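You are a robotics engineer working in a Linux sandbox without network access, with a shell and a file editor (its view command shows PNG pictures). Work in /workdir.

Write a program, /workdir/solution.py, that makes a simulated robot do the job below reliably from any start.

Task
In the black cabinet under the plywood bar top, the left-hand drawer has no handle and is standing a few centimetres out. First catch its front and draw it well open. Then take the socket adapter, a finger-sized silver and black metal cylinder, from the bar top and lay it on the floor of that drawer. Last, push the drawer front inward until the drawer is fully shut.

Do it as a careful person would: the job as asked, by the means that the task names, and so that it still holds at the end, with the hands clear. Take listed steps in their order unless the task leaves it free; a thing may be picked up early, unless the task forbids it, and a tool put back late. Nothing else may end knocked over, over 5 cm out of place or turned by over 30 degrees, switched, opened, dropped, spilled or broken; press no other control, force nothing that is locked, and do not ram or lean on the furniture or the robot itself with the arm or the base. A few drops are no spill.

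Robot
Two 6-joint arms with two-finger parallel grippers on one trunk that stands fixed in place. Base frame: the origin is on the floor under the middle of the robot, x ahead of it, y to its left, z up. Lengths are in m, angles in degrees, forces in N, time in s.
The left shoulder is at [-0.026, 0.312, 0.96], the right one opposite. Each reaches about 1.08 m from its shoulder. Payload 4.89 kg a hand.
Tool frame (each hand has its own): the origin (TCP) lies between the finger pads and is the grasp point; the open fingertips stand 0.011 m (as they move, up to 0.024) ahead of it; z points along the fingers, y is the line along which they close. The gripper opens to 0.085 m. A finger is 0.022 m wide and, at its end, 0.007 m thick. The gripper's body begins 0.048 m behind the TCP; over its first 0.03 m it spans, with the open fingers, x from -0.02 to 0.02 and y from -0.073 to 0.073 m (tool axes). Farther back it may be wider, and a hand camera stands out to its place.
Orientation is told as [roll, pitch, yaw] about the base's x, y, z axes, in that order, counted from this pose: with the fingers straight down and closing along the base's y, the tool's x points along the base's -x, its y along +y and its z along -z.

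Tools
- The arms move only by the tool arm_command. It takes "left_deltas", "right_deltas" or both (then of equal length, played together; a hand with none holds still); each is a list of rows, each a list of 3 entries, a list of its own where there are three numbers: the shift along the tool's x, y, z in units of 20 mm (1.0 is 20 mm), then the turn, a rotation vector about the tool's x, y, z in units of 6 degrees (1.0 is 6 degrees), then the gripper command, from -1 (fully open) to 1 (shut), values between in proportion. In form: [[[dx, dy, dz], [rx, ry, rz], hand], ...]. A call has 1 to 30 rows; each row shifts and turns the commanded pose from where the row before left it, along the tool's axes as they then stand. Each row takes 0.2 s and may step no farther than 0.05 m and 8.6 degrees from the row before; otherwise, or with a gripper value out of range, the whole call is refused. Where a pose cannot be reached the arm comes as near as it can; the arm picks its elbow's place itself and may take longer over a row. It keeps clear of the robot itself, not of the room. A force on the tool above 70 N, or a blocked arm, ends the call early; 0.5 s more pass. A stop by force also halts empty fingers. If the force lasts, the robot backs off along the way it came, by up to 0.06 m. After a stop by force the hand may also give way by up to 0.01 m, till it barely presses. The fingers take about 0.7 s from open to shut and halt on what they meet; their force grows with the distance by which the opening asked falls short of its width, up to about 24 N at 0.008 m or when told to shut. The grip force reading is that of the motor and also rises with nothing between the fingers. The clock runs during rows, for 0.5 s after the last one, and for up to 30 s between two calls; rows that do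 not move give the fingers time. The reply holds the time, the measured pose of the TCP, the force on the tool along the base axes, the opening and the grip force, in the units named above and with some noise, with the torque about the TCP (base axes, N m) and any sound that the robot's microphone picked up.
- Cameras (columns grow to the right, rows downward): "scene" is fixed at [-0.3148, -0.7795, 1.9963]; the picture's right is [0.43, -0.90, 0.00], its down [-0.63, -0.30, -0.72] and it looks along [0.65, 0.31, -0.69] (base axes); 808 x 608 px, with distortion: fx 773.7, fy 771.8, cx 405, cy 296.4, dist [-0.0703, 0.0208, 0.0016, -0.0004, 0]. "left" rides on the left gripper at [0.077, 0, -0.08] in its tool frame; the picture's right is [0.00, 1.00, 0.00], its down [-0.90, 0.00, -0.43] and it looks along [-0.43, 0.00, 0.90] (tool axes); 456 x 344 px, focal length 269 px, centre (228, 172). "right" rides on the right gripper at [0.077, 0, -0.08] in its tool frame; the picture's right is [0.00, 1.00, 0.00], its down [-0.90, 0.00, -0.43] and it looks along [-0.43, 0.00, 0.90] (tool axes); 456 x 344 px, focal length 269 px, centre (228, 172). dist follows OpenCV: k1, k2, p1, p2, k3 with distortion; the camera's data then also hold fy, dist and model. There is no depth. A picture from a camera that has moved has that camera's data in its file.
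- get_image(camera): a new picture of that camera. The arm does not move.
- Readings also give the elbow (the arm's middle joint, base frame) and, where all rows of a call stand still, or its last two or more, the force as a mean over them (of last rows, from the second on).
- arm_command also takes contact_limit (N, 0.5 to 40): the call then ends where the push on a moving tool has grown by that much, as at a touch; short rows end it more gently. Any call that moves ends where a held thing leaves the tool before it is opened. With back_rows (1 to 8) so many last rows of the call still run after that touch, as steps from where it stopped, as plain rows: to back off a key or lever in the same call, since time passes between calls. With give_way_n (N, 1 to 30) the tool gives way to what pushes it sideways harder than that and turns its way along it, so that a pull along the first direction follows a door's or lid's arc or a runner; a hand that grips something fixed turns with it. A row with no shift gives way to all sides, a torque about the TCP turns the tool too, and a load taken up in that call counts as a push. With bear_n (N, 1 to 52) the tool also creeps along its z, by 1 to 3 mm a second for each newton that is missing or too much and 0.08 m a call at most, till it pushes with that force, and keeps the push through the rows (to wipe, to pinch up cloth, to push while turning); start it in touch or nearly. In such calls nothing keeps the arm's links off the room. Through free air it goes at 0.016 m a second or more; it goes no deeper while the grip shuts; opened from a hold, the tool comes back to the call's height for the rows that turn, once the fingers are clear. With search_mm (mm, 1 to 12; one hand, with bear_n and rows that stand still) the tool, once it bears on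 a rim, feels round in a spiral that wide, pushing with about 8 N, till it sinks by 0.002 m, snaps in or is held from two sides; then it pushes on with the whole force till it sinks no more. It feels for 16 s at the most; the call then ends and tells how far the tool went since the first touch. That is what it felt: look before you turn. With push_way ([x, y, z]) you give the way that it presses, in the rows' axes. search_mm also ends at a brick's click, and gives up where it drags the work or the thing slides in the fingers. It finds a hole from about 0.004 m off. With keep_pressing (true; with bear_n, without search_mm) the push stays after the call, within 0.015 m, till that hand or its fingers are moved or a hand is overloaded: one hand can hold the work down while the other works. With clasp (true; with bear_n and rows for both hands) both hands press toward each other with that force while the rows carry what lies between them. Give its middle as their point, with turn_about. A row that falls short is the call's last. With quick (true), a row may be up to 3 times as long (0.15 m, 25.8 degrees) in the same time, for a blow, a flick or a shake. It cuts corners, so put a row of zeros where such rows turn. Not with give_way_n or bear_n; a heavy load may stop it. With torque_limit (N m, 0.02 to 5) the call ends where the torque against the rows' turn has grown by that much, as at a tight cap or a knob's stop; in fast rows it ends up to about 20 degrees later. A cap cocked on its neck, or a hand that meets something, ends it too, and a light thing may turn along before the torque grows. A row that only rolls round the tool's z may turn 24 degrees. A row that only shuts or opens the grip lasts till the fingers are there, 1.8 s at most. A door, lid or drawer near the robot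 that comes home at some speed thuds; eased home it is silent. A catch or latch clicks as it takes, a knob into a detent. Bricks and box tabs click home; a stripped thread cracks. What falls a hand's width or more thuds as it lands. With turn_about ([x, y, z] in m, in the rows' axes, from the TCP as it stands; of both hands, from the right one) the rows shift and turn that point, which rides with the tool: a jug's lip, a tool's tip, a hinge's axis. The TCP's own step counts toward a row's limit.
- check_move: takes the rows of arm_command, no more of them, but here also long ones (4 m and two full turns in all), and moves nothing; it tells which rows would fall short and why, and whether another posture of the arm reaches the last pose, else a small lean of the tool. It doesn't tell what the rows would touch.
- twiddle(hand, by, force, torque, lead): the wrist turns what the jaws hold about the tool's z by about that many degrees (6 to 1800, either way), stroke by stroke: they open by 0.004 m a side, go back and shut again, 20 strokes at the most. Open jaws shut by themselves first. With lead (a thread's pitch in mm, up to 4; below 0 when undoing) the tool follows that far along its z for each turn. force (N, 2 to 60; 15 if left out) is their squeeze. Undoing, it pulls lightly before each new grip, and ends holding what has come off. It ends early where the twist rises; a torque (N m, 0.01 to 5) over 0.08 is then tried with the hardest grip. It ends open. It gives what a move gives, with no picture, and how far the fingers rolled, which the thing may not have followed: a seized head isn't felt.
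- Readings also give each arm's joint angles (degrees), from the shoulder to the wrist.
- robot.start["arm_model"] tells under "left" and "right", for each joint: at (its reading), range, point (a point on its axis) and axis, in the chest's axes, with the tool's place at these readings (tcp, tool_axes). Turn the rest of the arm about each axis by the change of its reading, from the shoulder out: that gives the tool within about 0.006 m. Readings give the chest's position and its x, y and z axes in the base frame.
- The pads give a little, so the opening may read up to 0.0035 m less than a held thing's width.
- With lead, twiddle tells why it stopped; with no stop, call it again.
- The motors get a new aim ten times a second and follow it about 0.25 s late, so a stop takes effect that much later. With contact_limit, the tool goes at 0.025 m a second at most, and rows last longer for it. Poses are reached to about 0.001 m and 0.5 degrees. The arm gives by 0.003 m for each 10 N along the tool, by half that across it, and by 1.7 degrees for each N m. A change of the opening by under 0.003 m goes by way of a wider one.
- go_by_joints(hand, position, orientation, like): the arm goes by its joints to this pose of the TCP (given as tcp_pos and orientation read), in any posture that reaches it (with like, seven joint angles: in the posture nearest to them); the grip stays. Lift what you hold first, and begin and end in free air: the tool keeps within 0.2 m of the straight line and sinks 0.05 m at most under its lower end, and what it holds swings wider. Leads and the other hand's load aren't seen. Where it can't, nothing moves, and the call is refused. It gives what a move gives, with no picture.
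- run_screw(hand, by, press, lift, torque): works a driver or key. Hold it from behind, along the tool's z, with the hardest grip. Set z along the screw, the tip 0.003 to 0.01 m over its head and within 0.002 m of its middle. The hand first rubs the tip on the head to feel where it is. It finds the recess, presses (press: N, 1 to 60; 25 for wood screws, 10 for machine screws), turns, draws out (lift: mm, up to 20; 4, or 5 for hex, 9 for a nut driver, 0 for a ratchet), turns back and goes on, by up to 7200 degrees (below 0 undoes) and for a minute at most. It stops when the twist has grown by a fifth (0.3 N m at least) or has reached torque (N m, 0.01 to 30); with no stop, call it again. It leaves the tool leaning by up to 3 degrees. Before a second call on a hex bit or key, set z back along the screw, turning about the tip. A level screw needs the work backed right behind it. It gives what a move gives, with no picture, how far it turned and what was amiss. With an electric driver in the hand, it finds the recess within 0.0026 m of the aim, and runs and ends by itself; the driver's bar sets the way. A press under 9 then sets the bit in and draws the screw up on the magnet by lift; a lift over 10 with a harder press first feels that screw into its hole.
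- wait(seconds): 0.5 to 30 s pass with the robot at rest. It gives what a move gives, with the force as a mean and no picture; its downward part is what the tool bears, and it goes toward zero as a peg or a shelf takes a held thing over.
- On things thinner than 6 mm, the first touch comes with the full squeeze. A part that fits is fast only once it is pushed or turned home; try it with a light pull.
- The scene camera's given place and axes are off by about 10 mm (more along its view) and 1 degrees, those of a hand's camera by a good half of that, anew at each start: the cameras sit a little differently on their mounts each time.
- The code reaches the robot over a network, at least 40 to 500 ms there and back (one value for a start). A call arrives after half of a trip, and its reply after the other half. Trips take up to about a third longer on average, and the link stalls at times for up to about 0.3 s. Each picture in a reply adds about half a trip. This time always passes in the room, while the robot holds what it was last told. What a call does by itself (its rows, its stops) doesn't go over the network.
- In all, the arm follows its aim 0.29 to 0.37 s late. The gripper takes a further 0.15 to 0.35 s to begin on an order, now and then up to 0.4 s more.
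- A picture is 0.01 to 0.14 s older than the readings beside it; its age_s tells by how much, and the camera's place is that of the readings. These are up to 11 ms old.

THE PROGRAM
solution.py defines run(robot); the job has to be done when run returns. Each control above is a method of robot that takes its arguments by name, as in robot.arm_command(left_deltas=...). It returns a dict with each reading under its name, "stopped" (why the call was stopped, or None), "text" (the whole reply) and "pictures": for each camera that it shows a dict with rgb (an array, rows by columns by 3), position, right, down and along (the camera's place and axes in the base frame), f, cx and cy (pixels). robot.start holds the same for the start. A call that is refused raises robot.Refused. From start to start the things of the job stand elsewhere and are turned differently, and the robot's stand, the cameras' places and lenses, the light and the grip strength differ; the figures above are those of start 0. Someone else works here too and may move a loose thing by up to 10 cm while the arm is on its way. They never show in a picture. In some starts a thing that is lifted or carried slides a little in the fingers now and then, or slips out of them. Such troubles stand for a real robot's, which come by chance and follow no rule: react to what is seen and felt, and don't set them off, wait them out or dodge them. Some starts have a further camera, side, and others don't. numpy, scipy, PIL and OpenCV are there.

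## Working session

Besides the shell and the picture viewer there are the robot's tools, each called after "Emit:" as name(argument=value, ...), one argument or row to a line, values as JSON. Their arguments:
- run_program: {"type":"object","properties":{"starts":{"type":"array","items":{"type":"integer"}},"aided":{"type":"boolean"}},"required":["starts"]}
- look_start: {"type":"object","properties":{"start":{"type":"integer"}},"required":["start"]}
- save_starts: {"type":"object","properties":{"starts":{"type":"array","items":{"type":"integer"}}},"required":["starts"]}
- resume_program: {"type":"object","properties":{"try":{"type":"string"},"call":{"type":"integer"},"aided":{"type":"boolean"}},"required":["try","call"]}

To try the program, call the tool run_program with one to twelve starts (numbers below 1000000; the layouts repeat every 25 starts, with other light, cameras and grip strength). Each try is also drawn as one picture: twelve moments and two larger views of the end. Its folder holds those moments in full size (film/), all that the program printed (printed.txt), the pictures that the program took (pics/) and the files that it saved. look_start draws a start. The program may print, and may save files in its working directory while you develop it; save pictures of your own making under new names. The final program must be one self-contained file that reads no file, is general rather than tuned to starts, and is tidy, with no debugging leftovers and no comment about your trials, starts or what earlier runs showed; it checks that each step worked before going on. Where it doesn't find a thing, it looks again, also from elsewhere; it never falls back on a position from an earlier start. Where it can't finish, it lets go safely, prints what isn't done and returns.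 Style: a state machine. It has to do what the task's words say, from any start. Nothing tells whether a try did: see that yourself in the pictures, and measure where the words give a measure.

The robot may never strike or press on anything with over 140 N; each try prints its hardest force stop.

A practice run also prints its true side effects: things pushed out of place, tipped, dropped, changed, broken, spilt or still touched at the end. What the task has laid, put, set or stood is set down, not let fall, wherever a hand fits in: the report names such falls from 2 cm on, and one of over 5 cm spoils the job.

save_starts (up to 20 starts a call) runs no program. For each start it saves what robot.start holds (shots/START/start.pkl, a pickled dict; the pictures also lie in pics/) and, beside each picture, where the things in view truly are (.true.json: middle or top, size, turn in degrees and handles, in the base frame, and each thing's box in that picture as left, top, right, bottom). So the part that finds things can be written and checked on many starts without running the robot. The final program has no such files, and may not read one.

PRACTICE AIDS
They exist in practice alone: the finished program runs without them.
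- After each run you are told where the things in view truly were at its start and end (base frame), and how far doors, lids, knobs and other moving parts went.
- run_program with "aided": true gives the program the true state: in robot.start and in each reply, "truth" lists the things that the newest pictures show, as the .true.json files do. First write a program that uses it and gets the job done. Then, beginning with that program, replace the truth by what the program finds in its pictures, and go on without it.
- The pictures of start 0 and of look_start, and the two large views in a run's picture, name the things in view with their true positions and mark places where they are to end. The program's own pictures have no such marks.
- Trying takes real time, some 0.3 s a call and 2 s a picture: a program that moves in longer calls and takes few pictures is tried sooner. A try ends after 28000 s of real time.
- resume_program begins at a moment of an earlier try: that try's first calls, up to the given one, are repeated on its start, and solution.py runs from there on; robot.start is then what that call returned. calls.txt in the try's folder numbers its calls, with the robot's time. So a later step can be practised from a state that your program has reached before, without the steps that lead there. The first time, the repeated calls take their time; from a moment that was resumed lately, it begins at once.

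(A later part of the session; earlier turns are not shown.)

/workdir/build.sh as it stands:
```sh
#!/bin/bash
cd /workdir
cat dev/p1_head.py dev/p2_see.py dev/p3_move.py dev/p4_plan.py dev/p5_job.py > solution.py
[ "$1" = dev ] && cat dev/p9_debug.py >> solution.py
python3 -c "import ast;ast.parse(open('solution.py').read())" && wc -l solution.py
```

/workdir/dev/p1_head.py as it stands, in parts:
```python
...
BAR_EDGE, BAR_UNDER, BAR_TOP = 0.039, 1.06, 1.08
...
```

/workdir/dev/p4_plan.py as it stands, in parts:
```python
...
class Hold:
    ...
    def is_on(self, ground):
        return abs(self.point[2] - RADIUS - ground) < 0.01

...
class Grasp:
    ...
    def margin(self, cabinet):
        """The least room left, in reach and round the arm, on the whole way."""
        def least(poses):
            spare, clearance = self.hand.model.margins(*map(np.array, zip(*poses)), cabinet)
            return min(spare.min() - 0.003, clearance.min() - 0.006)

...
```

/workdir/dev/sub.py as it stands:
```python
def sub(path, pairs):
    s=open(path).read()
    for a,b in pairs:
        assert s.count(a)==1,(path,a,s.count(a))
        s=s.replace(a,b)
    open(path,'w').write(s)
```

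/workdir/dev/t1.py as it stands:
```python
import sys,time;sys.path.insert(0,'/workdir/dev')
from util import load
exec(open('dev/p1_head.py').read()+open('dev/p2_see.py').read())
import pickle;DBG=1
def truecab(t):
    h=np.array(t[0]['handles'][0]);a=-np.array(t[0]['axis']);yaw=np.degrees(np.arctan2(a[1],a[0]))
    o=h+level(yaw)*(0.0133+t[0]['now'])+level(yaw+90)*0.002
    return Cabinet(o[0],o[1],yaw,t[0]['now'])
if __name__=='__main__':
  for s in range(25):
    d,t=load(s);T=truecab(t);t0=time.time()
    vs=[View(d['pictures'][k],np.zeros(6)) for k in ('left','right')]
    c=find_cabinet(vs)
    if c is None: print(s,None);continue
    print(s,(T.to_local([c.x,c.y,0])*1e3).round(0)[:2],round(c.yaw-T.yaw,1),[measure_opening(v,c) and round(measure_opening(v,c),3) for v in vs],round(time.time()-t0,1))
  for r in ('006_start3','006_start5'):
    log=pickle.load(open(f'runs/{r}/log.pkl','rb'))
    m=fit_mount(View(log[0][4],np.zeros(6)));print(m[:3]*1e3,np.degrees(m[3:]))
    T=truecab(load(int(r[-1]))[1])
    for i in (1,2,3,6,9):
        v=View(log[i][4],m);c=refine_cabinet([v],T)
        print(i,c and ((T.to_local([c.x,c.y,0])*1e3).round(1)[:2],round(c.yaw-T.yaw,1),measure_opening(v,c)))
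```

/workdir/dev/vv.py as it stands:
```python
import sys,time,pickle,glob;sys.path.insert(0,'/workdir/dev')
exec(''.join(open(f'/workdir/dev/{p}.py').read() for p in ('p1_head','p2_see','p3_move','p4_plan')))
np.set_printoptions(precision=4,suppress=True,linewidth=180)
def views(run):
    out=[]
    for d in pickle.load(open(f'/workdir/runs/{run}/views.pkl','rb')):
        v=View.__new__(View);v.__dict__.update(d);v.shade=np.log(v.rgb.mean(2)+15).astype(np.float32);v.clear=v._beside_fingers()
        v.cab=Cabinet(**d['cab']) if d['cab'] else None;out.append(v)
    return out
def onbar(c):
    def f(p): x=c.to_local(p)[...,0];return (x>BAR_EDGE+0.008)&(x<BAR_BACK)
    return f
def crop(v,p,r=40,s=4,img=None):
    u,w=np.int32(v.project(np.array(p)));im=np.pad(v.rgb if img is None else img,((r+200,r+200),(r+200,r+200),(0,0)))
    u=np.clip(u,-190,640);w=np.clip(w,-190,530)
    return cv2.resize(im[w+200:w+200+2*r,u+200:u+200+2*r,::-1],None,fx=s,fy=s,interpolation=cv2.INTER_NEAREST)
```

```bash
cd /workdir && cat dev/p9_debug.py; cat dev/sm.py; for d in runs/028_*; do echo $d $(wc -l < $d/calls.txt); done; python3 dev/t13.py l
```

```text
# DEV ONLY
import pickle, time as _time
np.set_printoptions(precision=4, suppress=True, linewidth=200)
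_J = {}
_log = open('log.txt', 'w')
_print = print
def print(*a):
    if str(a[0]).startswith(('Done', 'Stopped', 'Not done', 'The adapter')): _print(*a)
    _log.write(' '.join(map(str, a)).replace('np.float64', '') + '\n'); _log.flush()
def _wrap():
    for name in Job.VISITS:
        def mk(f, name):
            def g(self):
                _J['job'] = self
                print('==', name)
                r = f(self)
                if name in ('find_cabinet', 'measure_cabinet', 'check_open', 'push_shut'): print('   ', self.cabinet)
                if name == 'hover' and self.grasp:
                    g_ = self.grasp; print('   ', g_.hand.side, g_.skew, g_.source, g_.target, self.cabinet.to_local(g_.target.point))
                return r
            return g
        setattr(Job, name, mk(getattr(Job, name), name))
    send = Hand._send
    def _send(self, rows, **o):
        ok = send(self, rows, **o); r = _J['reply']; c = _J['job'].cabinet
        print('  ', self.side[0], len(rows), o.get('contact_limit', ''), 'at', c.to_local(self.tcp) if c else self.tcp, 'F', r[self.side + '_ft_force'], 'w', self.opening, 't', r['time_s'], (r['stopped'] or '')[:110], r.get('sound') or r.get('sounds') or '', [l for l in r['text'].split('\n') if 'sound' in l or 'short' in l or 'heard' in l] or '')
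        if _J['job'].holding and len(rows) > 3: self.look()
        return ok
    Hand._send = _send
    read = Hand._read
    def _read(self, reply):
        _J['reply'] = reply; read(self, reply)
    Hand._read = _read
    look = Hand.look
    def _look(self):
        v = look(self); _J.setdefault('views', []).append(dict(v.__dict__, cab=dict(_J['job'].cabinet.__dict__) if _J['job'].cabinet else None, shade=None, clear=None)); print('   view', len(_J['views']) - 1); return v
    Hand.look = _look
    for name in ('find_adapter', 'fit_mount', 'measure_opening', 'refine_cabinet', 'guess_cabinet', 'fit_cabinet'):
        def mk(f, name):
            def g(*a):
                t = _time.process_time(); r = f(*a); print('   ', name, r, '%.1fs' % (_time.process_time() - t)); return r
            return g
        globals()[name] = mk(globals()[name], name)
_wrap()
_run = run
def run(robot):
    try: _run(robot)
    finally: pickle.dump(_J.get('views'), open('views.pkl', 'wb'))
import sys,glob,re
AB=dict(find_cabinet='F',measure_cabinet='M',draw_open='D',check_open='c',map_floor='m',find_adapter='a',hover='h',grip='g',carry='C',put_back='B',set_down='s',check_drawer='k',push_shut='P',clear_away='.')
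for d in sorted(glob.glob(f'/workdir/runs/{sys.argv[1]}*')):
    L=open(d+'/log.txt').read().split('\n');seq='';notes=[];st=None;land=False
    for l in L:
        if l.startswith('== '): st=l[3:];seq+=AB[st]
        m=re.search(r'at \[(.*?)\] F \[(.*?)\] w (\S+)',l)
        if m:
            p=[round(float(x),3) for x in m.group(1).split()];F=max(abs(float(x)) for x in m.group(2).split(','))
            if 'left the tool' in l: notes.append(f'SLIP{p}');land=True
            elif 'stopped' in l and st not in ('set_down','push_shut'): notes.append(f'stop:{st}{p}')
            if 'heard' in l: notes.append(st+':'+l[l.index('heard')+7:-2])
            if F>8: notes.append(f'F{F}:{st}')
            if st=='set_down' and ' 3 at' in l[5:]: notes.append('z%.3f w%s%s'%(p[2],m.group(3),'' if 'stopped' in l else ' NOTOUCH'))
            if st=='push_shut' and ' 10 at' in l[5:]: notes.append('x%.4f'%p[0])
        if 'None' in l: notes.append('None:'+l.split()[0][:12])
        if 'Hold(' in l: notes.append(' '.join(l.split()[:2])[0]+l.split()[1]+'/'+re.findall(r'lean=(?:np.int64\()?(-?\d+)',l)[0])
    print(d.split('/')[-1][4:],seq,' '.join(notes),'' if L[-2].startswith('Done') else L[-2])
runs/028_start212 48
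runs/028_start213 46
runs/028_start214 45
runs/028_start215 46
runs/028_start216 63
runs/028_start217 26
runs/028_start218 59
runs/028_start219 45
runs/028_start220 63
runs/028_start221 45
runs/028_start222 45
runs/028_start223 74
0 lay r skew 0 lean 30>30 0.014 0.2
1 lay l skew 90 lean 34>34 0.012 0.4
2 lay r skew 0 lean 38>38 0.011 0.2
3 lay l skew 0 lean 38>38 0.002 0.3
4 fetch r skew 0 lean -45>-45 0.016 2.2
5 lay r skew 0 lean 30>30 0.014 0.1
6 lay r skew 90 lean 34>34 0.012 0.3
7 lay l skew 0 lean 38>38 0.011 0.2
8 lay r skew 0 lean 38>38 0.01 0.3
9 lay l skew 90 lean 38>34 0.013 0.4
10 lay l skew 0 lean 38>38 0.004 0.3
11 lay l skew 0 lean 30>30 0.012 0.2
12 lay l skew 90 lean 38>34 0.013 0.3
13 lay l skew 0 lean 38>38 0.011 0.2
14 lay r skew 90 lean 34>34 0.012 0.4
15 lay r skew 0 lean 34>34 0.014 0.2
16 lay l skew 0 lean 38>38 0.011 0.2
17 lay r skew 90 lean 42>34 0.005 0.4
18 lay l skew 90 lean 42>34 0.004 0.5
19 lay l skew 90 lean 38>34 0.008 0.4
20 lay r skew 90 lean 26>34 0.011 0.4
21 lay l skew 90 lean 34>34 0.012 0.4
22 lay l skew 90 lean 26>34 0.011 0.3
23 lay r skew 30 lean 38>38 0.0 0.5
24 lay r skew 90 lean 30>34 0.012 0.4
```

```bash
cd /workdir && sed 's/spare.min() - 0.003/spare.min() - 0.01/' dev/p4_plan.py > /tmp/p4_old.py && cp dev/p4_plan.py /tmp/p4_new.py && cp /tmp/p4_old.py dev/p4_plan.py && python3 dev/t13.py l; cp /tmp/p4_new.py dev/p4_plan.py
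```

```text
0 lay r skew 0 lean 30>30 0.014 0.2
1 lay l skew 90 lean 34>34 0.012 0.3
2 lay r skew 0 lean 38>38 0.011 0.2
3 lay l skew 90 lean 26>34 0.011 0.4
4 fetch l skew -20 lean 57>57 0.023 2.6
5 lay r skew 0 lean 30>30 0.014 0.1
6 lay r skew 90 lean 34>34 0.012 0.4
7 lay l skew 0 lean 38>38 0.011 0.3
8 lay r skew 0 lean 38>38 0.01 0.2
9 lay l skew 90 lean 38>34 0.012 0.4
10 fetch l skew 0 lean 45>45 0.005 2.7
11 lay l skew 0 lean 30>30 0.012 0.1
12 lay l skew 90 lean 38>34 0.012 0.4
13 lay l skew 0 lean 38>38 0.011 0.2
14 lay r skew 90 lean 34>34 0.012 0.3
15 lay r skew 0 lean 34>34 0.014 0.2
16 lay l skew 0 lean 38>38 0.011 0.2
17 lay r skew 90 lean 42>34 0.005 0.4
18 fetch l skew 90 lean -51>-51 0.02 6.2
19 lay l skew 90 lean 42>34 0.005 0.4
20 lay r skew 90 lean 30>34 0.012 0.5
21 lay l skew 90 lean 34>34 0.012 0.4
22 lay l skew 90 lean 26>34 0.011 0.3
23 fetch r skew 20 lean 45>45 0.005 4.2
24 lay r skew 90 lean 34>34 0.012 0.3
```

```bash
cd /workdir && python3 - <<'E'
exec(open('dev/sub.py').read())
sub('dev/p4_plan.py',[
("""        def least(poses):
""","""        reserve = 0.003 if self.target.is_on(BAR_TOP) else 0.01    # fetching takes a full stretch

        def least(poses):
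"""),
("spare.min() - 0.003,","spare.min() - reserve,"),
])
E
./build.sh dev; awk 'length>100' dev/p[1-5]_[hsmpj]*.py; python3 dev/t13.py l | grep -v lay
```

```text
1190 solution.py
4 fetch l skew -20 lean 51>51 0.019 2.3
10 fetch l skew 0 lean 39>39 0.008 2.1
18 fetch l skew -30 lean 45>45 0.002 5.9
23 fetch r skew 20 lean 45>45 0.005 4.3
```

Emit:
run_program(
  starts=[304,310,318,323,329,335,343,348],
)

```text
start 304: the program ran to its end; ended at 198 s after 67 calls; force stops 0; side effects: none; picture: runs/030_start304/film.png
truly, at the start (base frame, m): far black cabinet left drawer middle [0.977, 0.134, 0.749], slid to 0.06 (shut 0.0, open 0.36); socket adapter middle [0.99, 0.035, 1.091], turned 33.0 degrees; far black cabinet left drawer floor top [1.007, 0.132, 0.722], turned -90.0 degrees
truly, at the end (base frame, m): far black cabinet left drawer middle [1.037, 0.134, 0.749], slid to -0.0 (shut 0.0, open 0.36); socket adapter middle [1.185, 0.196, 0.732], turned 0.0 degrees
truly, parts that move: far black cabinet left drawer slides from 0 (shut) to 360 (open) mm: 60 at the start, -0 to 352.9 on the way, -0 at the end; bar clamp release button slides from 0 (shut) to 4 (open) mm: -0 at the start, -0 to -0 on the way, -0 at the end; bar clamp jaw slides from -80 (shut) to 100 (open) mm: 0 at the start, 0 to 0 on the way, 0 at the end; bar clamp trigger slides from 0 (shut) to 10 (open) mm: -0 at the start, -0 to -0 on the way, -0 at the end; far black cabinet left door turns from 0 (shut) to 105 (open) degrees: 0 at the start, 0 to 0 on the way, 0 at the end
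Done: the adapter lies in the drawer, and the drawer is shut.

start 310: the program ran to its end; ended at 209 s after 78 calls; force stops 0; side effects: none; picture: runs/030_start310/film.png
truly, at the start (base frame, m): far black cabinet left drawer middle [0.877, 0.184, 0.749], slid to 0.06 (shut 0.0, open 0.36); socket adapter middle [1.031, 0.176, 1.091], turned 173.0 degrees; far black cabinet left drawer floor top [0.907, 0.182, 0.722], turned -90.0 degrees
truly, at the end (base frame, m): far black cabinet left drawer middle [0.937, 0.184, 0.749], slid to -0.0 (shut 0.0, open 0.36); socket adapter middle [1.083, 0.247, 0.732], turned 179.0 degrees
truly, parts that move: far black cabinet left drawer slides from 0 (shut) to 360 (open) mm: 60 at the start, -0 to 350.3 on the way, -0 at the end; bar clamp release button slides from 0 (shut) to 4 (open) mm: -0 at the start, -0 to -0 on the way, -0 at the end; bar clamp jaw slides from -80 (shut) to 100 (open) mm: 0 at the start, 0 to 0 on the way, 0 at the end; bar clamp trigger slides from 0 (shut) to 10 (open) mm: -0 at the start, -0 to -0 on the way, -0 at the end; far black cabinet left door turns from 0 (shut) to 105 (open) degrees: 0 at the start, 0 to 0 on the way, 0 at the end
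Done: the adapter lies in the drawer, and the drawer is shut.

start 318: the program ran to its end; ended at 200 s after 67 calls; force stops 0; side effects: none; picture: runs/030_start318/film.png
truly, at the start (base frame, m): far black cabinet left drawer middle [0.927, 0.134, 0.749], slid to 0.06 (shut 0.0, open 0.36); socket adapter middle [1.03, 0.154, 1.091], turned -133.0 degrees
truly, at the end (base frame, m): far black cabinet left drawer middle [0.987, 0.134, 0.749], slid to -0.0 (shut 0.0, open 0.36); socket adapter middle [1.133, 0.199, 0.732], turned 180.0 degrees
truly, parts that move: far black cabinet left drawer slides from 0 (shut) to 360 (open) mm: 60 at the start, -0 to 353.5 on the way, -0 at the end; bar clamp release button slides from 0 (shut) to 4 (open) mm: -0 at the start, -0 to -0 on the way, -0 at the end; bar clamp jaw slides from -80 (shut) to 100 (open) mm: 0 at the start, 0 to 0 on the way, 0 at the end; bar clamp trigger slides from 0 (shut) to 10 (open) mm: -0 at the start, -0 to -0 on the way, -0 at the end; far black cabinet left door turns from 0 (shut) to 105 (open) degrees: 0 at the start, 0 to 0 on the way, 0 at the end
Done: the adapter lies in the drawer, and the drawer is shut.

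start 323: the program ran to its end; ended at 185 s after 72 calls; force stops 0; side effects: none; picture: runs/030_start323/film.png
truly, at the start (base frame, m): far black cabinet left drawer middle [0.877, -0.166, 0.749], slid to 0.06 (shut 0.0, open 0.36); socket adapter middle [1.019, -0.136, 1.091], turned 148.0 degrees; far black cabinet left drawer floor top [0.907, -0.167, 0.722], turned -90.0 degrees
truly, at the end (base frame, m): far black cabinet left drawer middle [0.937, -0.166, 0.749], slid to -0.0 (shut 0.0, open 0.36)
truly, parts that move: far black cabinet left drawer slides from 0 (shut) to 360 (open) mm: 60 at the start, -0 to 353.3 on the way, -0 at the end; bar clamp trigger slides from 0 (shut) to 10 (open) mm: -0 at the start, -0 to -0 on the way, -0 at the end; bar clamp jaw slides from -80 (shut) to 100 (open) mm: 0 at the start, 0 to 0 on the way, 0 at the end; bar clamp release button slides from 0 (shut) to 4 (open) mm: -0 at the start, -0 to -0 on the way, -0 at the end; far black cabinet right drawer slides from 0 (shut) to 360 (open) mm: 0 at the start, 0 to 0 on the way, 0 at the end; far black cabinet left door turns from 0 (shut) to 105 (open) degrees: 0 at the start, 0 to 0 on the way, 0 at the end
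Done: the adapter lies in the drawer, and the drawer is shut.

start 329: the program ran to its end; ended at 177 s after 67 calls; force stops 0; side effects: none; picture: runs/030_start329/film.png
truly, at the start (base frame, m): far black cabinet left drawer middle [0.977, 0.134, 0.749], slid to 0.06 (shut 0.0, open 0.36); socket adapter middle [0.99, 0.035, 1.091], turned 33.0 degrees; far black cabinet left drawer floor top [1.007, 0.132, 0.722], turned -90.0 degrees
truly, at the end (base frame, m): far black cabinet left drawer middle [1.037, 0.134, 0.749], slid to -0.0 (shut 0.0, open 0.36); socket adapter middle [1.185, 0.199, 0.732], turned 0.0 degrees
truly, parts that move: far black cabinet left drawer slides from 0 (shut) to 360 (open) mm: 60 at the start, -0 to 350.3 on the way, -0 at the end; bar clamp release button slides from 0 (shut) to 4 (open) mm: -0 at the start, -0 to -0 on the way, -0 at the end; bar clamp jaw slides from -80 (shut) to 100 (open) mm: 0 at the start, 0 to 0 on the way, 0 at the end; bar clamp trigger slides from 0 (shut) to 10 (open) mm: -0 at the start, -0 to -0 on the way, -0 at the end; far black cabinet left door turns from 0 (shut) to 105 (open) degrees: 0 at the start, 0 to 0 on the way, 0 at the end
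Done: the adapter lies in the drawer, and the drawer is shut.

start 335: the program ran to its end; ended at 188 s after 67 calls; force stops 0; side effects: none; picture: runs/030_start335/film.png
truly, at the start (base frame, m): far black cabinet left drawer middle [0.877, 0.184, 0.749], slid to 0.06 (shut 0.0, open 0.36); socket adapter middle [1.031, 0.176, 1.091], turned 173.0 degrees; far black cabinet left drawer floor top [0.907, 0.182, 0.722], turned -90.0 degrees
truly, at the end (base frame, m): far black cabinet left drawer middle [0.937, 0.184, 0.749], slid to -0.0 (shut 0.0, open 0.36); socket adapter middle [1.086, 0.249, 0.732], turned 180.0 degrees
truly, parts that move: far black cabinet left drawer slides from 0 (shut) to 360 (open) mm: 60 at the start, -0 to 350.3 on the way, -0 at the end; bar clamp release button slides from 0 (shut) to 4 (open) mm: -0 at the start, -0 to -0 on the way, -0 at the end; bar clamp jaw slides from -80 (shut) to 100 (open) mm: 0 at the start, 0 to 0 on the way, 0 at the end; bar clamp trigger slides from 0 (shut) to 10 (open) mm: -0 at the start, -0 to -0 on the way, -0 at the end; far black cabinet left door turns from 0 (shut) to 105 (open) degrees: 0 at the start, 0 to 0 on the way, 0 at the end
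Done: the adapter lies in the drawer, and the drawer is shut.

start 343: the program ran to its end; ended at 183 s after 67 calls; force stops 0; side effects: none; picture: runs/030_start343/film.png
truly, at the start (base frame, m): far black cabinet left drawer middle [0.927, 0.134, 0.749], slid to 0.06 (shut 0.0, open 0.36); socket adapter middle [1.03, 0.155, 1.091], turned -133.0 degrees; far black cabinet left drawer floor top [0.957, 0.133, 0.722], turned -90.0 degrees
truly, at the end (base frame, m): far black cabinet left drawer middle [0.987, 0.134, 0.749], slid to -0.0 (shut 0.0, open 0.36); socket adapter middle [1.137, 0.199, 0.732], turned -180.0 degrees
truly, parts that move: far black cabinet left drawer slides from 0 (shut) to 360 (open) mm: 60 at the start, -0 to 348.6 on the way, -0 at the end; bar clamp release button slides from 0 (shut) to 4 (open) mm: -0 at the start, -0 to -0 on the way, -0 at the end; bar clamp jaw slides from -80 (shut) to 100 (open) mm: 0 at the start, 0 to 0 on the way, 0 at the end; bar clamp trigger slides from 0 (shut) to 10 (open) mm: -0 at the start, -0 to -0 on the way, -0 at the end; far black cabinet left door turns from 0 (shut) to 105 (open) degrees: 0 at the start, 0 to 0 on the way, 0 at the end
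Done: the adapter lies in the drawer, and the drawer is shut.

start 348: the program ran to its end; ended at 168 s after 67 calls; force stops 0; side effects: none; picture: runs/030_start348/film.png
truly, at the start (base frame, m): far black cabinet left drawer middle [0.877, -0.166, 0.749], slid to 0.06 (shut 0.0, open 0.36); socket adapter middle [1.019, -0.136, 1.091], turned 148.0 degrees; far black cabinet left drawer floor top [0.907, -0.167, 0.722], turned -90.0 degrees
truly, at the end (base frame, m): far black cabinet left drawer middle [0.937, -0.166, 0.749], slid to -0.0 (shut 0.0, open 0.36); socket adapter middle [1.082, -0.234, 0.732], turned -180.0 degrees
truly, parts that move: far black cabinet left drawer slides from 0 (shut) to 360 (open) mm: 60 at the start, -0 to 352.5 on the way, -0 at the end; bar clamp trigger slides from 0 (shut) to 10 (open) mm: -0 at the start, -0 to -0 on the way, -0 at the end; bar clamp jaw slides from -80 (shut) to 100 (open) mm: 0 at the start, 0 to 0 on the way, 0 at the end; bar clamp release button slides from 0 (shut) to 4 (open) mm: -0 at the start, -0 to -0 on the way, -0 at the end; far black cabinet right drawer slides from 0 (shut) to 360 (open) mm: 0 at the start, 0 to 0 on the way, 0 at the end; far black cabinet left door turns from 0 (shut) to 105 (open) degrees: 0 at the start, 0 to 0 on the way, 0 at the end
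Done: the adapter lies in the drawer, and the drawer is shut.
```

```bash
cd /workdir && python3 dev/sm.py 030; grep -n "find_adapter\|check_drawer" runs/030_start323/log.txt | tail -8
```

```text
start304 FMDcmahgCsahgCskP. l-10/57 z1.104 w0.0221 l0/30 z0.750 w0.0205 x-0.0400 
start310 FMMMDcmahgCsahgCskP. None:fit_mount l0/39 z1.107 w0.022 l0/38 z0.750 w0.0203 x-0.0410 
start318 FMDcmahgCsahgCskP. l-30/45 z1.106 w0.0224 l0/38 z0.749 w0.0207 x-0.0390 
start323 FMDcmahghgCsahgCskP. r10/45 r30/45 z1.107 w0.0202 r0/34 z0.749 w0.0207 x-0.0390 
start329 FMDcmahgCsahgCskP. l-10/57 z1.103 w0.0218 l0/34 z0.752 w0.0205 x-0.0410 
start335 FMDcmahgCsahgCskP. l0/39 z1.107 w0.0218 l0/38 z0.749 w0.0204 x-0.0410 
start343 FMDcmahgCsahgCskP. l-30/45 z1.108 w0.0222 l0/38 z0.750 w0.0203 push_shut:thud x-0.0420 
start348 FMDcmahgCsahgCskP. r20/45 z1.106 w0.0219 r0/38 z0.749 w0.0205 x-0.0400 
51:    find_adapter Adapter(middle=array([ 1.0564, -0.1924,  1.091 ]), heading=(326.25), ground=1.08) 0.3s
56:    find_adapter Adapter(middle=array([ 1.0571, -0.1922,  1.091 ]), heading=(326.25), ground=1.08) 0.7s
71:== find_adapter
74:    find_adapter Adapter(middle=array([ 0.8533, -0.4203,  1.091 ]), heading=(-9.0), ground=1.08) 0.3s
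78:    find_adapter Adapter(middle=array([ 0.8541, -0.4192,  1.091 ]), heading=(350.0), ground=1.08) 0.3s
83:    find_adapter Adapter(middle=array([ 0.8554, -0.4188,  1.091 ]), heading=(-9.75), ground=1.08) 0.3s
98:== check_drawer
101:    find_adapter Adapter(middle=array([ 0.722 , -0.2412,  0.733 ]), heading=(-0.75), ground=0.722) 1.4s
```

View /workdir/runs/030_start323/film.png

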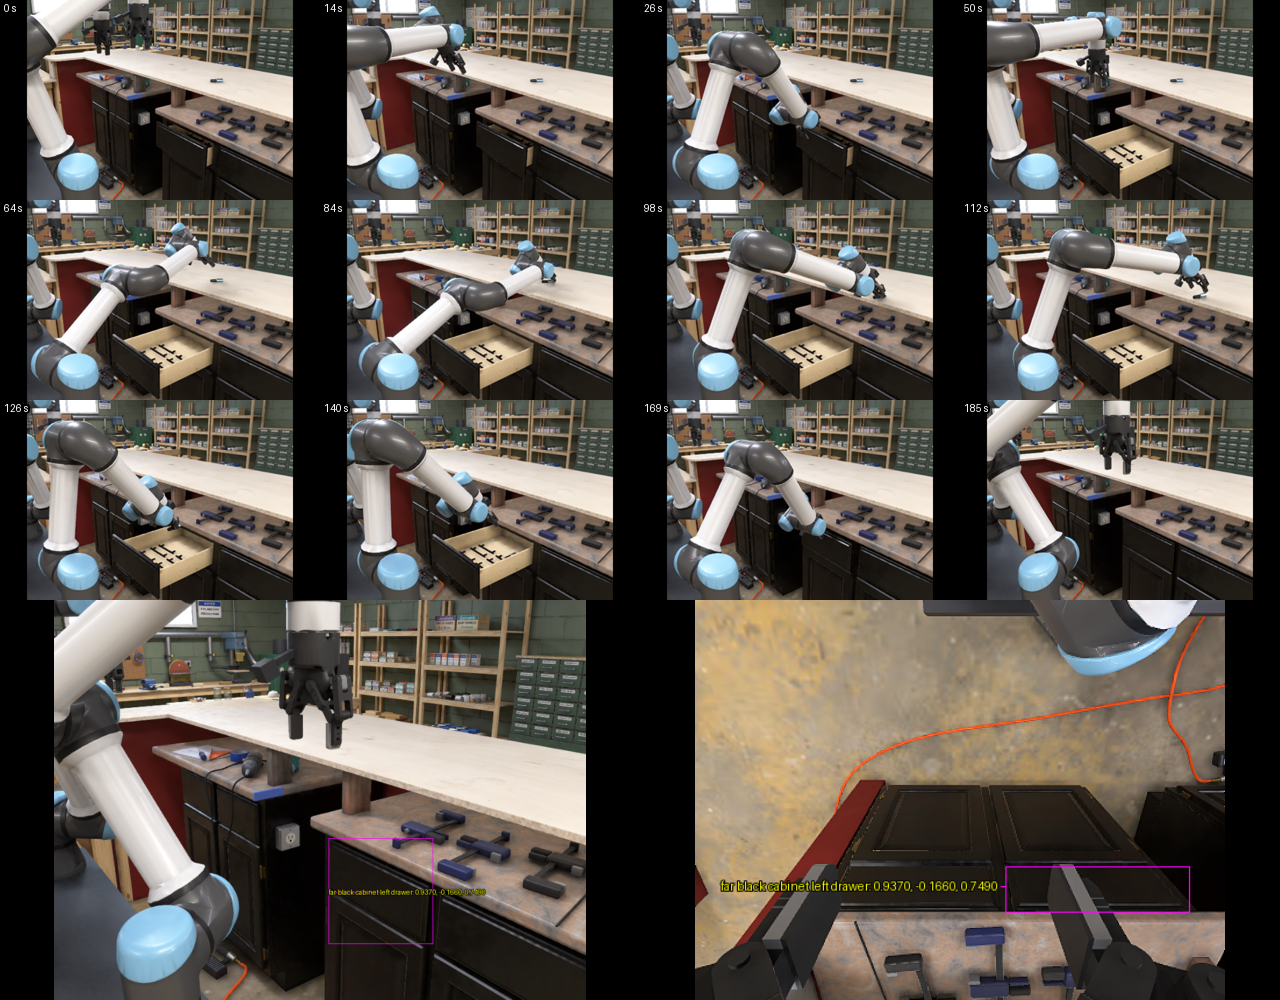

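```bash
cd /workdir && for s in 343 335 318; do echo $s; sed -n '/== push_shut/,$p' runs/030_start$s/log.txt | cut -c1-230; done; grep -l thud runs/0*/log.txt | while read f; do echo $f $(grep -B12 thud $f | grep '^==' | tail -1); done
```

```text
343
== push_shut
   l 9  at [-0.4038  0.0009  0.9691] F [-0.6, -0.7, 0.3] w 0.0848 t 144.1   
   l 3  at [-0.4039  0.0008  0.969 ] F [-0.8, 0.9, -0.2] w 0.0003 t 146.7   
   l 6  at [-0.4018 -0.0015  0.8877] F [1.0, -0.4, -0.8] w 0.0003 t 148.7   
   l 4 5 at [-0.4024  0.0008  0.8417] F [1.0, 0.0, 0.7] w 0.0003 t 151.8   
   l 12 15 at [-0.0585  0.0004  0.8401] F [-2.4, 1.7, 0.4] w 0.0003 t 166.9   
   l 30 10 at [-0.0418  0.0006  0.8409] F [-1.5, -0.3, -0.1] w 0.0003 t 171.6 stopped in row 20 (left hand): the force on the tool changed by as much as was asked; the commanded pose now l  ['heard: thud']
   l 6  at [-0.0722  0.0017  0.8416] F [0.6, -0.4, 1.4] w 0.0003 t 173.6   
   l 10  at [-0.1536 -0.0002  0.9707] F [0.1, 0.3, 0.1] w 0.0003 t 176.4   
   l 3  at [-0.1536 -0.0003  0.9708] F [1.0, -0.9, 0.5] w 0.0854 t 178.9   
    Cabinet(x=(0.8175993829767872), y=(0.13304357836135855), yaw=(0.1970347157539076), opening=0.0)
== clear_away
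   l 18  at [-0.516   0.3659  1.3007] F [-0.5, -0.3, -0.4] w 0.0854 t 183.3   
Done: the adapter lies in the drawer, and the drawer is shut.
335
== push_shut
   l 9  at [-0.4076  0.0015  0.9691] F [0.7, 0.5, -0.3] w 0.0856 t 149.6   
   l 3  at [-0.4074  0.0014  0.9691] F [-0.1, -0.1, -0.1] w 0.0 t 152.1   
   l 6  at [-0.4052 -0.0013  0.8903] F [0.9, -0.4, -0.6] w 0.0 t 154.2   
   l 4 5 at [-0.4056 -0.0015  0.8409] F [0.1, 1.1, -0.6] w 0.0 t 157.5   
   l 12 15 at [-0.0567  0.001   0.8382] F [-4.0, 1.4, 0.6] w 0.0 t 172.8   
   l 28 10 at [-0.0414  0.001   0.8388] F [-1.4, 0.0, -0.3] w 0.0 t 176.8 stopped in row 17 (left hand): the force on the tool changed by as much as was asked; the commanded pose now l  
   l 6  at [-0.0711 -0.0002  0.8396] F [-0.4, -0.7, -0.2] w 0.0 t 178.9   
   l 10  at [-0.1518 -0.0007  0.9682] F [-0.2, -0.1, -0.6] w 0.0 t 181.8   
   l 3  at [-0.1517 -0.0006  0.968 ] F [0.3, -0.8, 0.1] w 0.0854 t 184.3   
    Cabinet(x=(0.767566519536695), y=(0.18458693736883042), yaw=(0.11134653870348618), opening=0.0)
== clear_away
   l 16  at [-0.4705  0.3184  1.3004] F [0.3, -0.9, 0.1] w 0.0854 t 188.4   
Done: the adapter lies in the drawer, and the drawer is shut.
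318
== push_shut
   l 9  at [-0.4093  0.0015  0.9688] F [-0.2, 0.0, 0.0] w 0.0853 t 158.3   
   l 3  at [-0.4092  0.0015  0.9689] F [-0.1, -0.5, 1.0] w 0.0001 t 161.1   
   l 6  at [-0.4071 -0.0018  0.8905] F [0.2, -1.0, 0.0] w 0.0001 t 163.4   
   l 4 5 at [-0.4074 -0.0012  0.8401] F [0.5, -0.2, 0.1] w 0.0001 t 166.9   
   l 12 15 at [-0.0568  0.0005  0.8409] F [-3.6, -0.5, 0.8] w 0.0001 t 182.4   
   l 29 10 at [-0.0391  0.001   0.8405] F [-2.4, -1.1, 0.6] w 0.0001 t 187.3 stopped in row 20 (left hand): the force on the tool changed by as much as was asked; the commanded pose now l  
   l 6  at [-0.069   0.0004  0.8398] F [0.2, 0.9, -0.7] w 0.0001 t 189.6   
   l 10  at [-0.149   0.0009  0.9698] F [0.4, -0.1, 0.0] w 0.0001 t 192.6   
   l 3  at [-0.1489  0.0009  0.9697] F [-0.1, 0.3, -0.2] w 0.0855 t 195.3   
    Cabinet(x=(0.8152262140846906), y=(0.13396768971629058), yaw=(0.02999670123948245), opening=0.0)
== clear_away
   l 18  at [-0.5164  0.3659  1.2988] F [0.4, -0.3, 1.0] w 0.0855 t 199.9   
Done: the adapter lies in the drawer, and the drawer is shut.
runs/009_start11/log.txt == push_shut
runs/009_start14/log.txt == push_shut
runs/011_start23/log.txt == push_shut
runs/011_start25/log.txt == push_shut
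runs/011_start4/log.txt == push_shut
runs/012_start26/log.txt == carry
runs/012_start28/log.txt == carry
runs/012_start30/log.txt == carry
runs/012_start36/log.txt == carry
runs/012_start40/log.txt == carry
runs/012_start41/log.txt == carry
runs/012_start45/log.txt == carry
runs/012_start46/log.txt == carry
runs/012_start47/log.txt == carry
runs/014_start26/log.txt == carry
runs/014_start30/log.txt == carry
runs/014_start47/log.txt == carry
runs/015_start36/log.txt == carry
runs/015_start41/log.txt == carry
runs/015_start47/log.txt == carry
runs/016_start27/log.txt == carry
runs/016_start30/log.txt == carry
runs/016_start45/log.txt == carry
runs/016_start46/log.txt == carry
runs/017_start30/log.txt == carry
runs/017_start45/log.txt == carry
runs/018_start60/log.txt == push_shut
runs/019_start66/log.txt == carry
runs/026_start1/log.txt == carry
runs/026_start11/log.txt == carry
runs/026_start20/log.txt == carry
runs/026_start22/log.txt == carry
runs/026_start5/log.txt == carry
runs/027_start94/log.txt == push_shut
runs/027_start96/log.txt == carry
runs/030_start343/log.txt == push_shut
```

```bash
cd /workdir && ./build.sh && cp solution.py dev/bak/final_v3.py && md5sum solution.py && diff dev/bak/final_v2.py solution.py; awk 'length>100' solution.py | wc -l; grep -nE "open\(|pickle|truth|DEV|sleep" solution.py; python3 -m pyflakes solution.py 2>&1 | head; cat dev/p2_see.py
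```

```text
1140 solution.py
f46dfc0d88ccabdf3322ef17d50d7d22  solution.py
707a708,709
>         reserve = 0.003 if self.target.is_on(BAR_TOP) else 0.01    # fetching takes a full stretch
> 
710c712
<             return min(spare.min() - 0.01, clearance.min() - 0.006)
---
>             return min(spare.min() - reserve, clearance.min() - 0.006)
767a770,771
>     grips = [(END_TO_END, 0),
>              *itertools.product(range(-40, 41, 10), (GRIP_OFFSET, 0.025, -0.025))]
774,776c778,779
<         for hand, skew, flip, lean in itertools.product(
<                 hands, [*range(-40, 41, 10), END_TO_END], (0, 180), range(-60, 61, 6)):
<             offset = 0 if skew == END_TO_END else GRIP_OFFSET
---
>         for hand, (skew, offset), flip, lean in itertools.product(
>                 hands, grips, (0, 180), range(-57, 58, 6)):
781c784
<             cost = min(abs(skew), 50) / 4 + abs(lean) / 8
---
>             cost = min(abs(skew), 50) / 4 + abs(lean) / 8 + 12 * (abs(offset) > GRIP_OFFSET)
0
958:    def draw_open(self):
981:    def check_open(self):
python3.13: No module named pyflakes
# ---------------------------------------------------------------- seeing

class View:
    """A hand camera's picture, its place corrected by the mount's shift and turn."""

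    def __init__(self, picture, mount):
        self.told = (np.asarray(picture["position"]),
                     np.column_stack([picture["right"], picture["down"], picture["along"]]))
        self.set_mount(mount)
        self.f = picture["f"]
        self.centre = np.array([picture["cx"], picture["cy"]]) - 0.5
        self.rgb = np.ascontiguousarray(picture["rgb"], np.uint8)
        self.shade = np.log(self.rgb.mean(2) + 15).astype(np.float32)
        self.clear = self._beside_fingers()

    def set_mount(self, mount):
        position, axes = self.told
        self.position = position + axes @ mount[:3]
        self.axes = axes @ Rotation.from_rotvec(mount[3:]).as_matrix()

    def _beside_fingers(self):
        """Mask of the pixels that the open fingers can't cover."""
        mask = np.ones(self.shade.shape, np.uint8)
        outline = np.array([[0.9, 0.7], [0.9, 0.38], [0.5, 0.1], [0.28, 0.1],
                            [0.25, 0.38], [0.37, 0.7]])
        for side in (-1, 1):
            cv2.fillPoly(mask, [np.int32(self.centre + self.f * outline * [side, 1])], 0)
        return mask > 0

    def project(self, places):
        seen = (places - self.position) @ self.axes
        return self.centre + self.f * seen[..., :2] / np.maximum(seen[..., 2:], 1e-4)

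    def on_plane(self, pixels, height):
        """Where the rays through the pixels meet a level plane."""
        flat = (np.asarray(pixels, float) - self.centre) / self.f
        rays = points(flat[..., 0], flat[..., 1], 1) @ self.axes.T
        run = (height - self.position[2]) / np.minimum(rays[..., 2:], -1e-4)
        return self.position + rays * run

    def sample(self, places, image=None):
        """The image's values at base-frame points, NaN where they are not seen."""
        image = np.where(self.clear, self.shade if image is None else image, np.nan)
        return value_at(image, self.project(places))


def value_at(image, pixels):
    """The image's values between its pixels; NaN outside it."""
    return ndimage.map_coordinates(image, [pixels[..., 1], pixels[..., 0]], order=1, cval=np.nan)


def square_to(lines):
    return unit(lines[:, ::-1] * [1, -1])


def snap(image, pixels, ways, reach):
    """Move each pixel along its way to the steepest rise nearby. Gives them and the rises."""
    offsets = np.arange(-reach, reach + 0.01, 0.1)
    ways = ways[:, None]
    across = pixels[:, None] + offsets[:, None] * ways
    step = value_at(image, across + ways) - value_at(image, across - ways)
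    step[np.isnan(step).any(1)] = 0
    weight = np.maximum(step - 0.8 * step.max(1, keepdims=True), 1e-9)
    return pixels + ways[:, 0] * (weight @ offsets / weight.sum(1))[:, None], step.max(1)


def finger_outline():
    """Tool-frame points on the open fingertips' outline, and the outline's direction."""
    places, directions = [], []
    for side in (-1, 1):
        corners = np.array([[0.0095, 0.0502, 0.0032], [0.0095, 0.0502, 0.0092],
                            [0.0095, 0.0421, 0.0092], [-0.0095, 0.0421, 0.0092],
                            [-0.0095, 0.0421, -0.02]]) * [1, side, 1]
        for a, b in zip(corners, corners[1:]):
            for share in np.linspace(0.2, 0.8, 5):
                places.append(a + share * (b - a))
                directions.append(side * (a - b))
    return np.array(places), np.array(directions)


def fit_mount(view):
    """The camera's shift and turn on its mount, from the fingers against a light ground."""
    outline, direction = finger_outline()
    grey = ndimage.gaussian_filter(view.rgb.mean(2), 0.7)

    def pixels(places, shift, rotation=np.eye(3)):
        seen = ((places - LENS) @ LENS_AXES - shift) @ rotation
        return view.centre + view.f * seen[..., :2] / seen[..., 2:]

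    outward = square_to(pixels(outline + 0.01 * direction, 0) - pixels(outline, 0))
    shifts = grid(*[np.arange(-0.018, 0.0181, 0.001)] * 3)
    at = pixels(outline, shifts[:, None])
    contrast = value_at(grey, at + 2.5 * outward) - value_at(grey, at - 2.5 * outward)
    best = np.nan_to_num(contrast).mean(1).argmax()
    edge, rise = snap(grey, at[best], outward, 5)

    def misses(mount):
        model = pixels(outline, mount[:3], Rotation.from_rotvec(mount[3:]).as_matrix())
        return np.r_[((model - edge) * outward).sum(1), mount[:3] / 0.008, mount[3:] / 0.008]

    fit = least_squares(misses, np.r_[shifts[best], 0, 0, 0], loss="soft_l1", x_scale=0.01)
    good = (np.abs(fit.fun[:len(edge)]) < 1) & (rise > 25)
    return fit.x if good.mean() > 0.8 else None


def contrast_at(views, poses, groups):
    """For each pose (x, y, yaw): how much lighter each group's light points are than its dark."""
    rotations = turn("z", poses[:, 2]).transpose(0, 2, 1)
    origins = points(poses[:, :1], poses[:, 1:2], 0)
    scores = []
    for light, dark in groups:
        light, dark = (p.reshape(-1, 3) @ rotations + origins for p in (light, dark))
        steps = np.hstack([np.clip(v.sample(light) - v.sample(dark), -0.8, 0.8) for v in views])
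        seen = np.isfinite(steps).sum(1)
        scores.append(np.nansum(steps, 1) / np.maximum(seen, 0.3 * light.shape[1]))
    return np.array(scores)


def furniture_edges():
    """The counter's lip, its left end and the bar top's edge, and which side of each is light."""
    y = np.arange(-0.6, 0.245, 0.015)
    return [(points(LIP_X, y, LIP_Z), np.array([1.0, 0, 0])),
            (points(np.arange(-0.02, 0.13, 0.005), COUNTER_LEFT, COUNTER_TOP - 0.003),
             np.array([0, -1.0, 0])),
            (points(BAR_EDGE, y + 0.1, BAR_TOP), np.array([1.0, 0, 0]))]


def refine_cabinet(view, cabinet):
    """Search for the counter's lip and left end near a guess. None if they don't show."""
    pose = np.array([cabinet.x, cabinet.y, cabinet.yaw])
    lip, end, _ = furniture_edges()
    for reach, width in ((0.05, 0.014), (0.008, 0.005)):
        span = np.linspace(-reach, reach, 25)
        for (line, to_light), moves in ((lip, grid(span, [0], span * 120)),
                                        (end, grid([0], span * 1.5, [0]))):
            offsets = np.multiply.outer([0.3 * width, 0.6 * width, width], to_light)[:, None]
            poses = pose + moves @ turn("z", pose[2]).T
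            score = contrast_at([view], poses, [(line + offsets, line - offsets)])[0]
            if score.max() < 0.3:
                return None
            pose = poses[score.argmax()]
    return Cabinet(*pose)


def fit_cabinet(views, cabinet, mount):
    """Fit the cabinet's pose to its edges in one camera's views, and that camera's mount too.

    The fingers don't tell how the camera is turned about them; the edges do.
    """
    fingertips = (TIP_OPEN * UP - LENS) @ LENS_AXES

    def placed(unknown):
        swing = np.r_[unknown[3:], 0]
        turned = mount + np.r_[np.cross(fingertips, swing), swing]
        for view in views:
            view.set_mount(turned)
        return Cabinet(*unknown[:3]), turned

    def sightings(cabinet, reach):
        for view, (line, to_light) in itertools.product(views, furniture_edges()):
            at = view.project(cabinet.to_base(line))
            lighter = view.project(cabinet.to_base(line + 0.01 * to_light)) - at
            across = square_to(np.gradient(at, axis=0) + 1e-9)
            across *= np.sign((lighter * across).sum(1, keepdims=True))
            edge, rise = snap(np.where(view.clear, view.shade, np.nan), at, across, reach)
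            seen = rise > 0.15
            yield view, line[seen], edge[seen], across[seen]

    def misses(unknown):
        cabinet = placed(unknown)[0]
        return np.concatenate([((view.project(cabinet.to_base(line)) - edge) * across).sum(1)
                               for view, line, edge, across in found] + [unknown[3:] / 0.008])

    unknown = np.array([cabinet.x, cabinet.y, cabinet.yaw, 0, 0])
    for reach in (7, 3):
        found = list(sightings(placed(unknown)[0], reach))
        fit = least_squares(misses, unknown, x_scale=[0.01, 0.01, 1, 0.01, 0.01],
                            loss="cauchy", f_scale=reach / 5)
        unknown = fit.x
    return placed(unknown) if (np.abs(fit.fun) < 1).sum() > 60 else (None, None)


def guess_cabinet(views):
    """Search the room ahead for a light counter over a black front, with a free left end."""
    y = np.linspace(-0.6, 0.2, 14)
    x = np.linspace(0.0, 0.12, 4)
    z = np.linspace(0.2, 0.5, 4)
    fronts = np.where(y > -0.2, -0.08, -0.02)
    groups = [(points(LIP_X + 0.02, y, COUNTER_TOP), points(fronts, y, 0.8)),
              (points(-0.07, y, 0.1), points(-0.02, y, 0.25)),
              (points(x, COUNTER_LEFT - 0.03, COUNTER_TOP),
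               points(x, COUNTER_LEFT + 0.03, COUNTER_TOP)),
              (points(-0.02, 0.3, z), points(-0.02, 0.17, z))]
    lines = grid(np.arange(0.4, 1.21, 0.015), np.arange(-0.7, 0.71, 0.1), np.arange(-90, 91, 3))

    def as_poses(rows):
        return rows[:, :1] * level(rows[:, 2]) + rows[:, 1:2] * level(rows[:, 2] + 90) + rows * UP

    best = lines[np.argsort(-contrast_at(views, as_poses(lines), groups[:2]).sum(0))[:600]]
    poses = as_poses((best[:, None] + grid([0], np.arange(-0.1, 0.11, 0.02), [0])).reshape(-1, 3))
    score = np.array([1, 1, 1, 0.5]) @ contrast_at(views, poses, groups)
    return Cabinet(*poses[score.argmax()]) if score.max() > 1.5 else None


def measure_opening(view, cabinet):
    """How far the drawer is out, from where light wood shows behind the black front.

    The camera has to stand nearer to the robot than the front. None if no wood shows.
    """
    lip = cabinet.to_base([LIP_X, 0, LIP_Z])
    last = cabinet.to_local(view.on_plane(view.project(lip), FRONT_TOP))[0]
    x = np.arange(cabinet.to_local(view.position)[0], last - 0.004, 0.001)
    strip = cabinet.to_base(points(x[:, None], np.linspace(-0.13, 0.13, 53), FRONT_TOP))
    red, _, blue = np.moveaxis(view.rgb.astype(np.float32), 2, 0)
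    wood = view.sample(strip, np.log(np.maximum(red + 2 * np.minimum(red - blue, 0), 0) + 15))
    wood = np.array([np.percentile(row[np.isfinite(row)], 70) if np.isfinite(row).sum() > 10
                     else np.nan for row in wood])
    steps = np.nan_to_num([np.percentile(wood[i + 2:i + 12], 20) - np.median(wood[i - 24:i - 1])
                           for i in range(24, len(x) - 11)])
    if not len(steps) or steps.max() < 0.35:
        return None
    first = np.flatnonzero(steps > max(0.35, 0.6 * steps.max()))[0] + 24
    rise = np.nan_to_num(wood[first + 1:first + 13] - wood[first - 3:first + 9])
    return -x[first - 1 + rise.argmax()]


@dataclass
class Adapter:
    """The adapter at rest on a surface: its middle, and the heading of its silver end."""
    middle: np.ndarray
    heading: float
    ground: float

    def agrees_with(self, other):
        return (other is not None and np.linalg.norm(self.middle - other.middle) < 0.012
                and abs(wrapped(self.heading - other.heading)) < 8)


def half_outline(camera, middles, toward_end, radius):
    """Points round one half of each adapter as a camera sees it, and the way outward at them."""
    end = middles + LENGTH / 2 * toward_end
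    ray = unit(end - camera)
    side = unit(np.cross(toward_end, ray))
    beyond = np.cross(ray, side)
    squash = np.abs((toward_end * ray).sum(-1, keepdims=True))
    flank = np.linspace(0.85, 0.08, 5) * LENGTH / 2
    back = np.r_[flank, np.zeros(5), flank[::-1]][:, None]
    angle = np.radians(np.r_[np.zeros(5), np.linspace(40, 140, 5), np.full(5, 180)])[:, None]
    rim = np.cos(angle) * side + squash * np.sin(angle) * beyond
    outward = (squash + 0.05) * np.cos(angle) * side + np.sin(angle) * beyond
    return end - back * toward_end + radius * rim, unit(outward)


def likeness(view, tint, poses, ground, gap):
    """For each pose (x, y, heading): how well a greenish half and a dark half stand out there."""
    middles = points(poses[:, :1], poses[:, 1:2], ground + RADIUS)
    along = level(poses[:, 2])[:, None]
    score, tints = 0, []
    for toward_end, radius, image in ((along, RADIUS, tint / 0.12 - view.shade / 3),
                                      (-along, BLACK_RADIUS, tint / 0.25 - view.shade / 0.7)):
        places, outward = half_outline(view.position, middles, toward_end, radius)
        inside, outside = (view.sample(places + way * outward, image) for way in (-gap, gap))
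        score += np.nan_to_num(np.tanh(inside - outside)).mean(1)
        tints.append(np.nan_to_num(view.sample(places - radius / 2 * outward, tint)).mean(1))
    return score + 0.3 * np.tanh((tints[0] - tints[1]) / 0.08) + 2 * np.minimum(tints[0], 0.12)


def find_adapter(view, cabinet, ground, last_seen=None):
    """The adapter on a surface, sought round the greenest spots. None if it doesn't show.

    A fit that agrees with the last sighting has a head start.
    """
    smooth = ndimage.gaussian_filter(np.log(view.rgb + 10.0), (0.7, 0.7, 0))
    red, green, blue = np.moveaxis(smooth, 2, 0)
    burnt_out = ndimage.gaussian_filter(np.clip((view.rgb[..., 0] - 240.0) / 12, 0, 1), 0.7)
    tint = green - red - np.maximum(blue - green - 0.2, 0) - 0.15 * burnt_out
    x, y = (np.arange(*extent, 0.004) for extent in EXTENTS[ground])
    cells = cabinet.to_base(points(x[:, None], y, ground + RADIUS))
    tints = view.sample(cells, tint)
    seen = np.isfinite(tints)
    if not seen.any():
        return None
    tints[~seen] = np.median(tints[seen])
    spot = ndimage.gaussian_filter(tints, 2) - ndimage.gaussian_filter(tints, 8)
    peaks = seen & (spot == ndimage.maximum_filter(spot, 7)) & (spot > 0.015)
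    along, across, half_turn = grid(np.arange(-0.042, 0.01, 0.004), np.linspace(-0.009, 0.009, 7),
                                    np.arange(0, 180, 10)).T
    nudges = grid(range(-4, 5), range(-4, 5), range(-6000, 6001, 1500))
    best, most = None, LEAST_LIKENESS[ground]
    for seed, flip in itertools.product(cells[peaks][np.argsort(-spot[peaks])[:6]], (0, 180)):
        heading = half_turn + flip
        middles = seed + along[:, None] * level(heading) + across[:, None] * level(heading + 90)
        poses = np.column_stack([middles[:, :2], heading])
        pixel = np.linalg.norm(seed - view.position) / view.f
        for gap, step in ((0.004, 0.0015), (0.002 + pixel, 0.0005), (0.001 + pixel, 0)):
            score = likeness(view, tint, poses, ground, gap)
            pose = poses[score.argmax()]
            poses = pose + step * nudges
        adapter = Adapter(np.r_[pose[:2], ground + RADIUS], pose[2], ground)
        merit = score.max() + 0.25 * adapter.agrees_with(last_seen)
        if merit > most:
            best, most = adapter, merit
    return best


# What the adapter and the opened fingers cover when it is laid down, in the cabinet's axes.
LENGTHWISE = np.vstack([grid(np.linspace(-LENGTH / 2, LENGTH / 2, 12), [-RADIUS, RADIUS], [0]),
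                        grid(np.linspace(-0.02, 0.02, 6), [-0.026, -0.018, 0.018, 0.026], [0])])
CROSSWISE = grid([-0.012, 0, 0.012], np.linspace(-0.05, 0.05, 15), [0])


class FloorMap:
    """The drawer's floor seen from above: how far each place is from what lies there."""
    CELL = 0.002

    def __init__(self, view, cabinet):
        self.cabinet = cabinet
        self.x = np.arange(FLOOR_START, FLOOR_END + 0.03, self.CELL) - cabinet.opening
        self.y = np.arange(-WALL_INNER + 0.006, WALL_INNER - 0.006, self.CELL)
        shade = view.sample(cabinet.to_base(points(self.x[:, None], self.y, FLOOR_Z + 0.005)))
        seen = np.isfinite(shade)
        shade = np.where(seen, shade, np.median(shade[seen]))
        wood = ndimage.grey_closing(shade, size=(21, 21))
        free = seen & (shade > wood - 0.45) & (wood > np.median(shade) - 0.8)
        self.room = ndimage.distance_transform_edt(np.pad(free, 1))[1:-1, 1:-1] * self.CELL

    def room_at(self, places):
        local = self.cabinet.to_local(places)
        cells = [(local[..., 0] - self.x[0]) / self.CELL, (local[..., 1] - self.y[0]) / self.CELL]
        return ndimage.map_coordinates(self.room, cells, order=1)

    def best_spot(self, footprint, side=1):
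        """The frontmost place with room for a footprint, rather on one side; None if none."""
        x = self.x[self.x < FLOOR_END - self.cabinet.opening - LENGTH / 2]
        middles = grid(x[::2], self.y[np.abs(self.y) < 0.068][::3], [FLOOR_Z + RADIUS])
        room = self.room_at(self.cabinet.to_base(middles[:, None] + footprint)).min(1)
        best = np.argmax(np.minimum(room, 0.014) + middles @ [-0.01, 0.001 * side, 0])
        return self.cabinet.to_base(middles[best]) if room[best] > 0.004 else None
```

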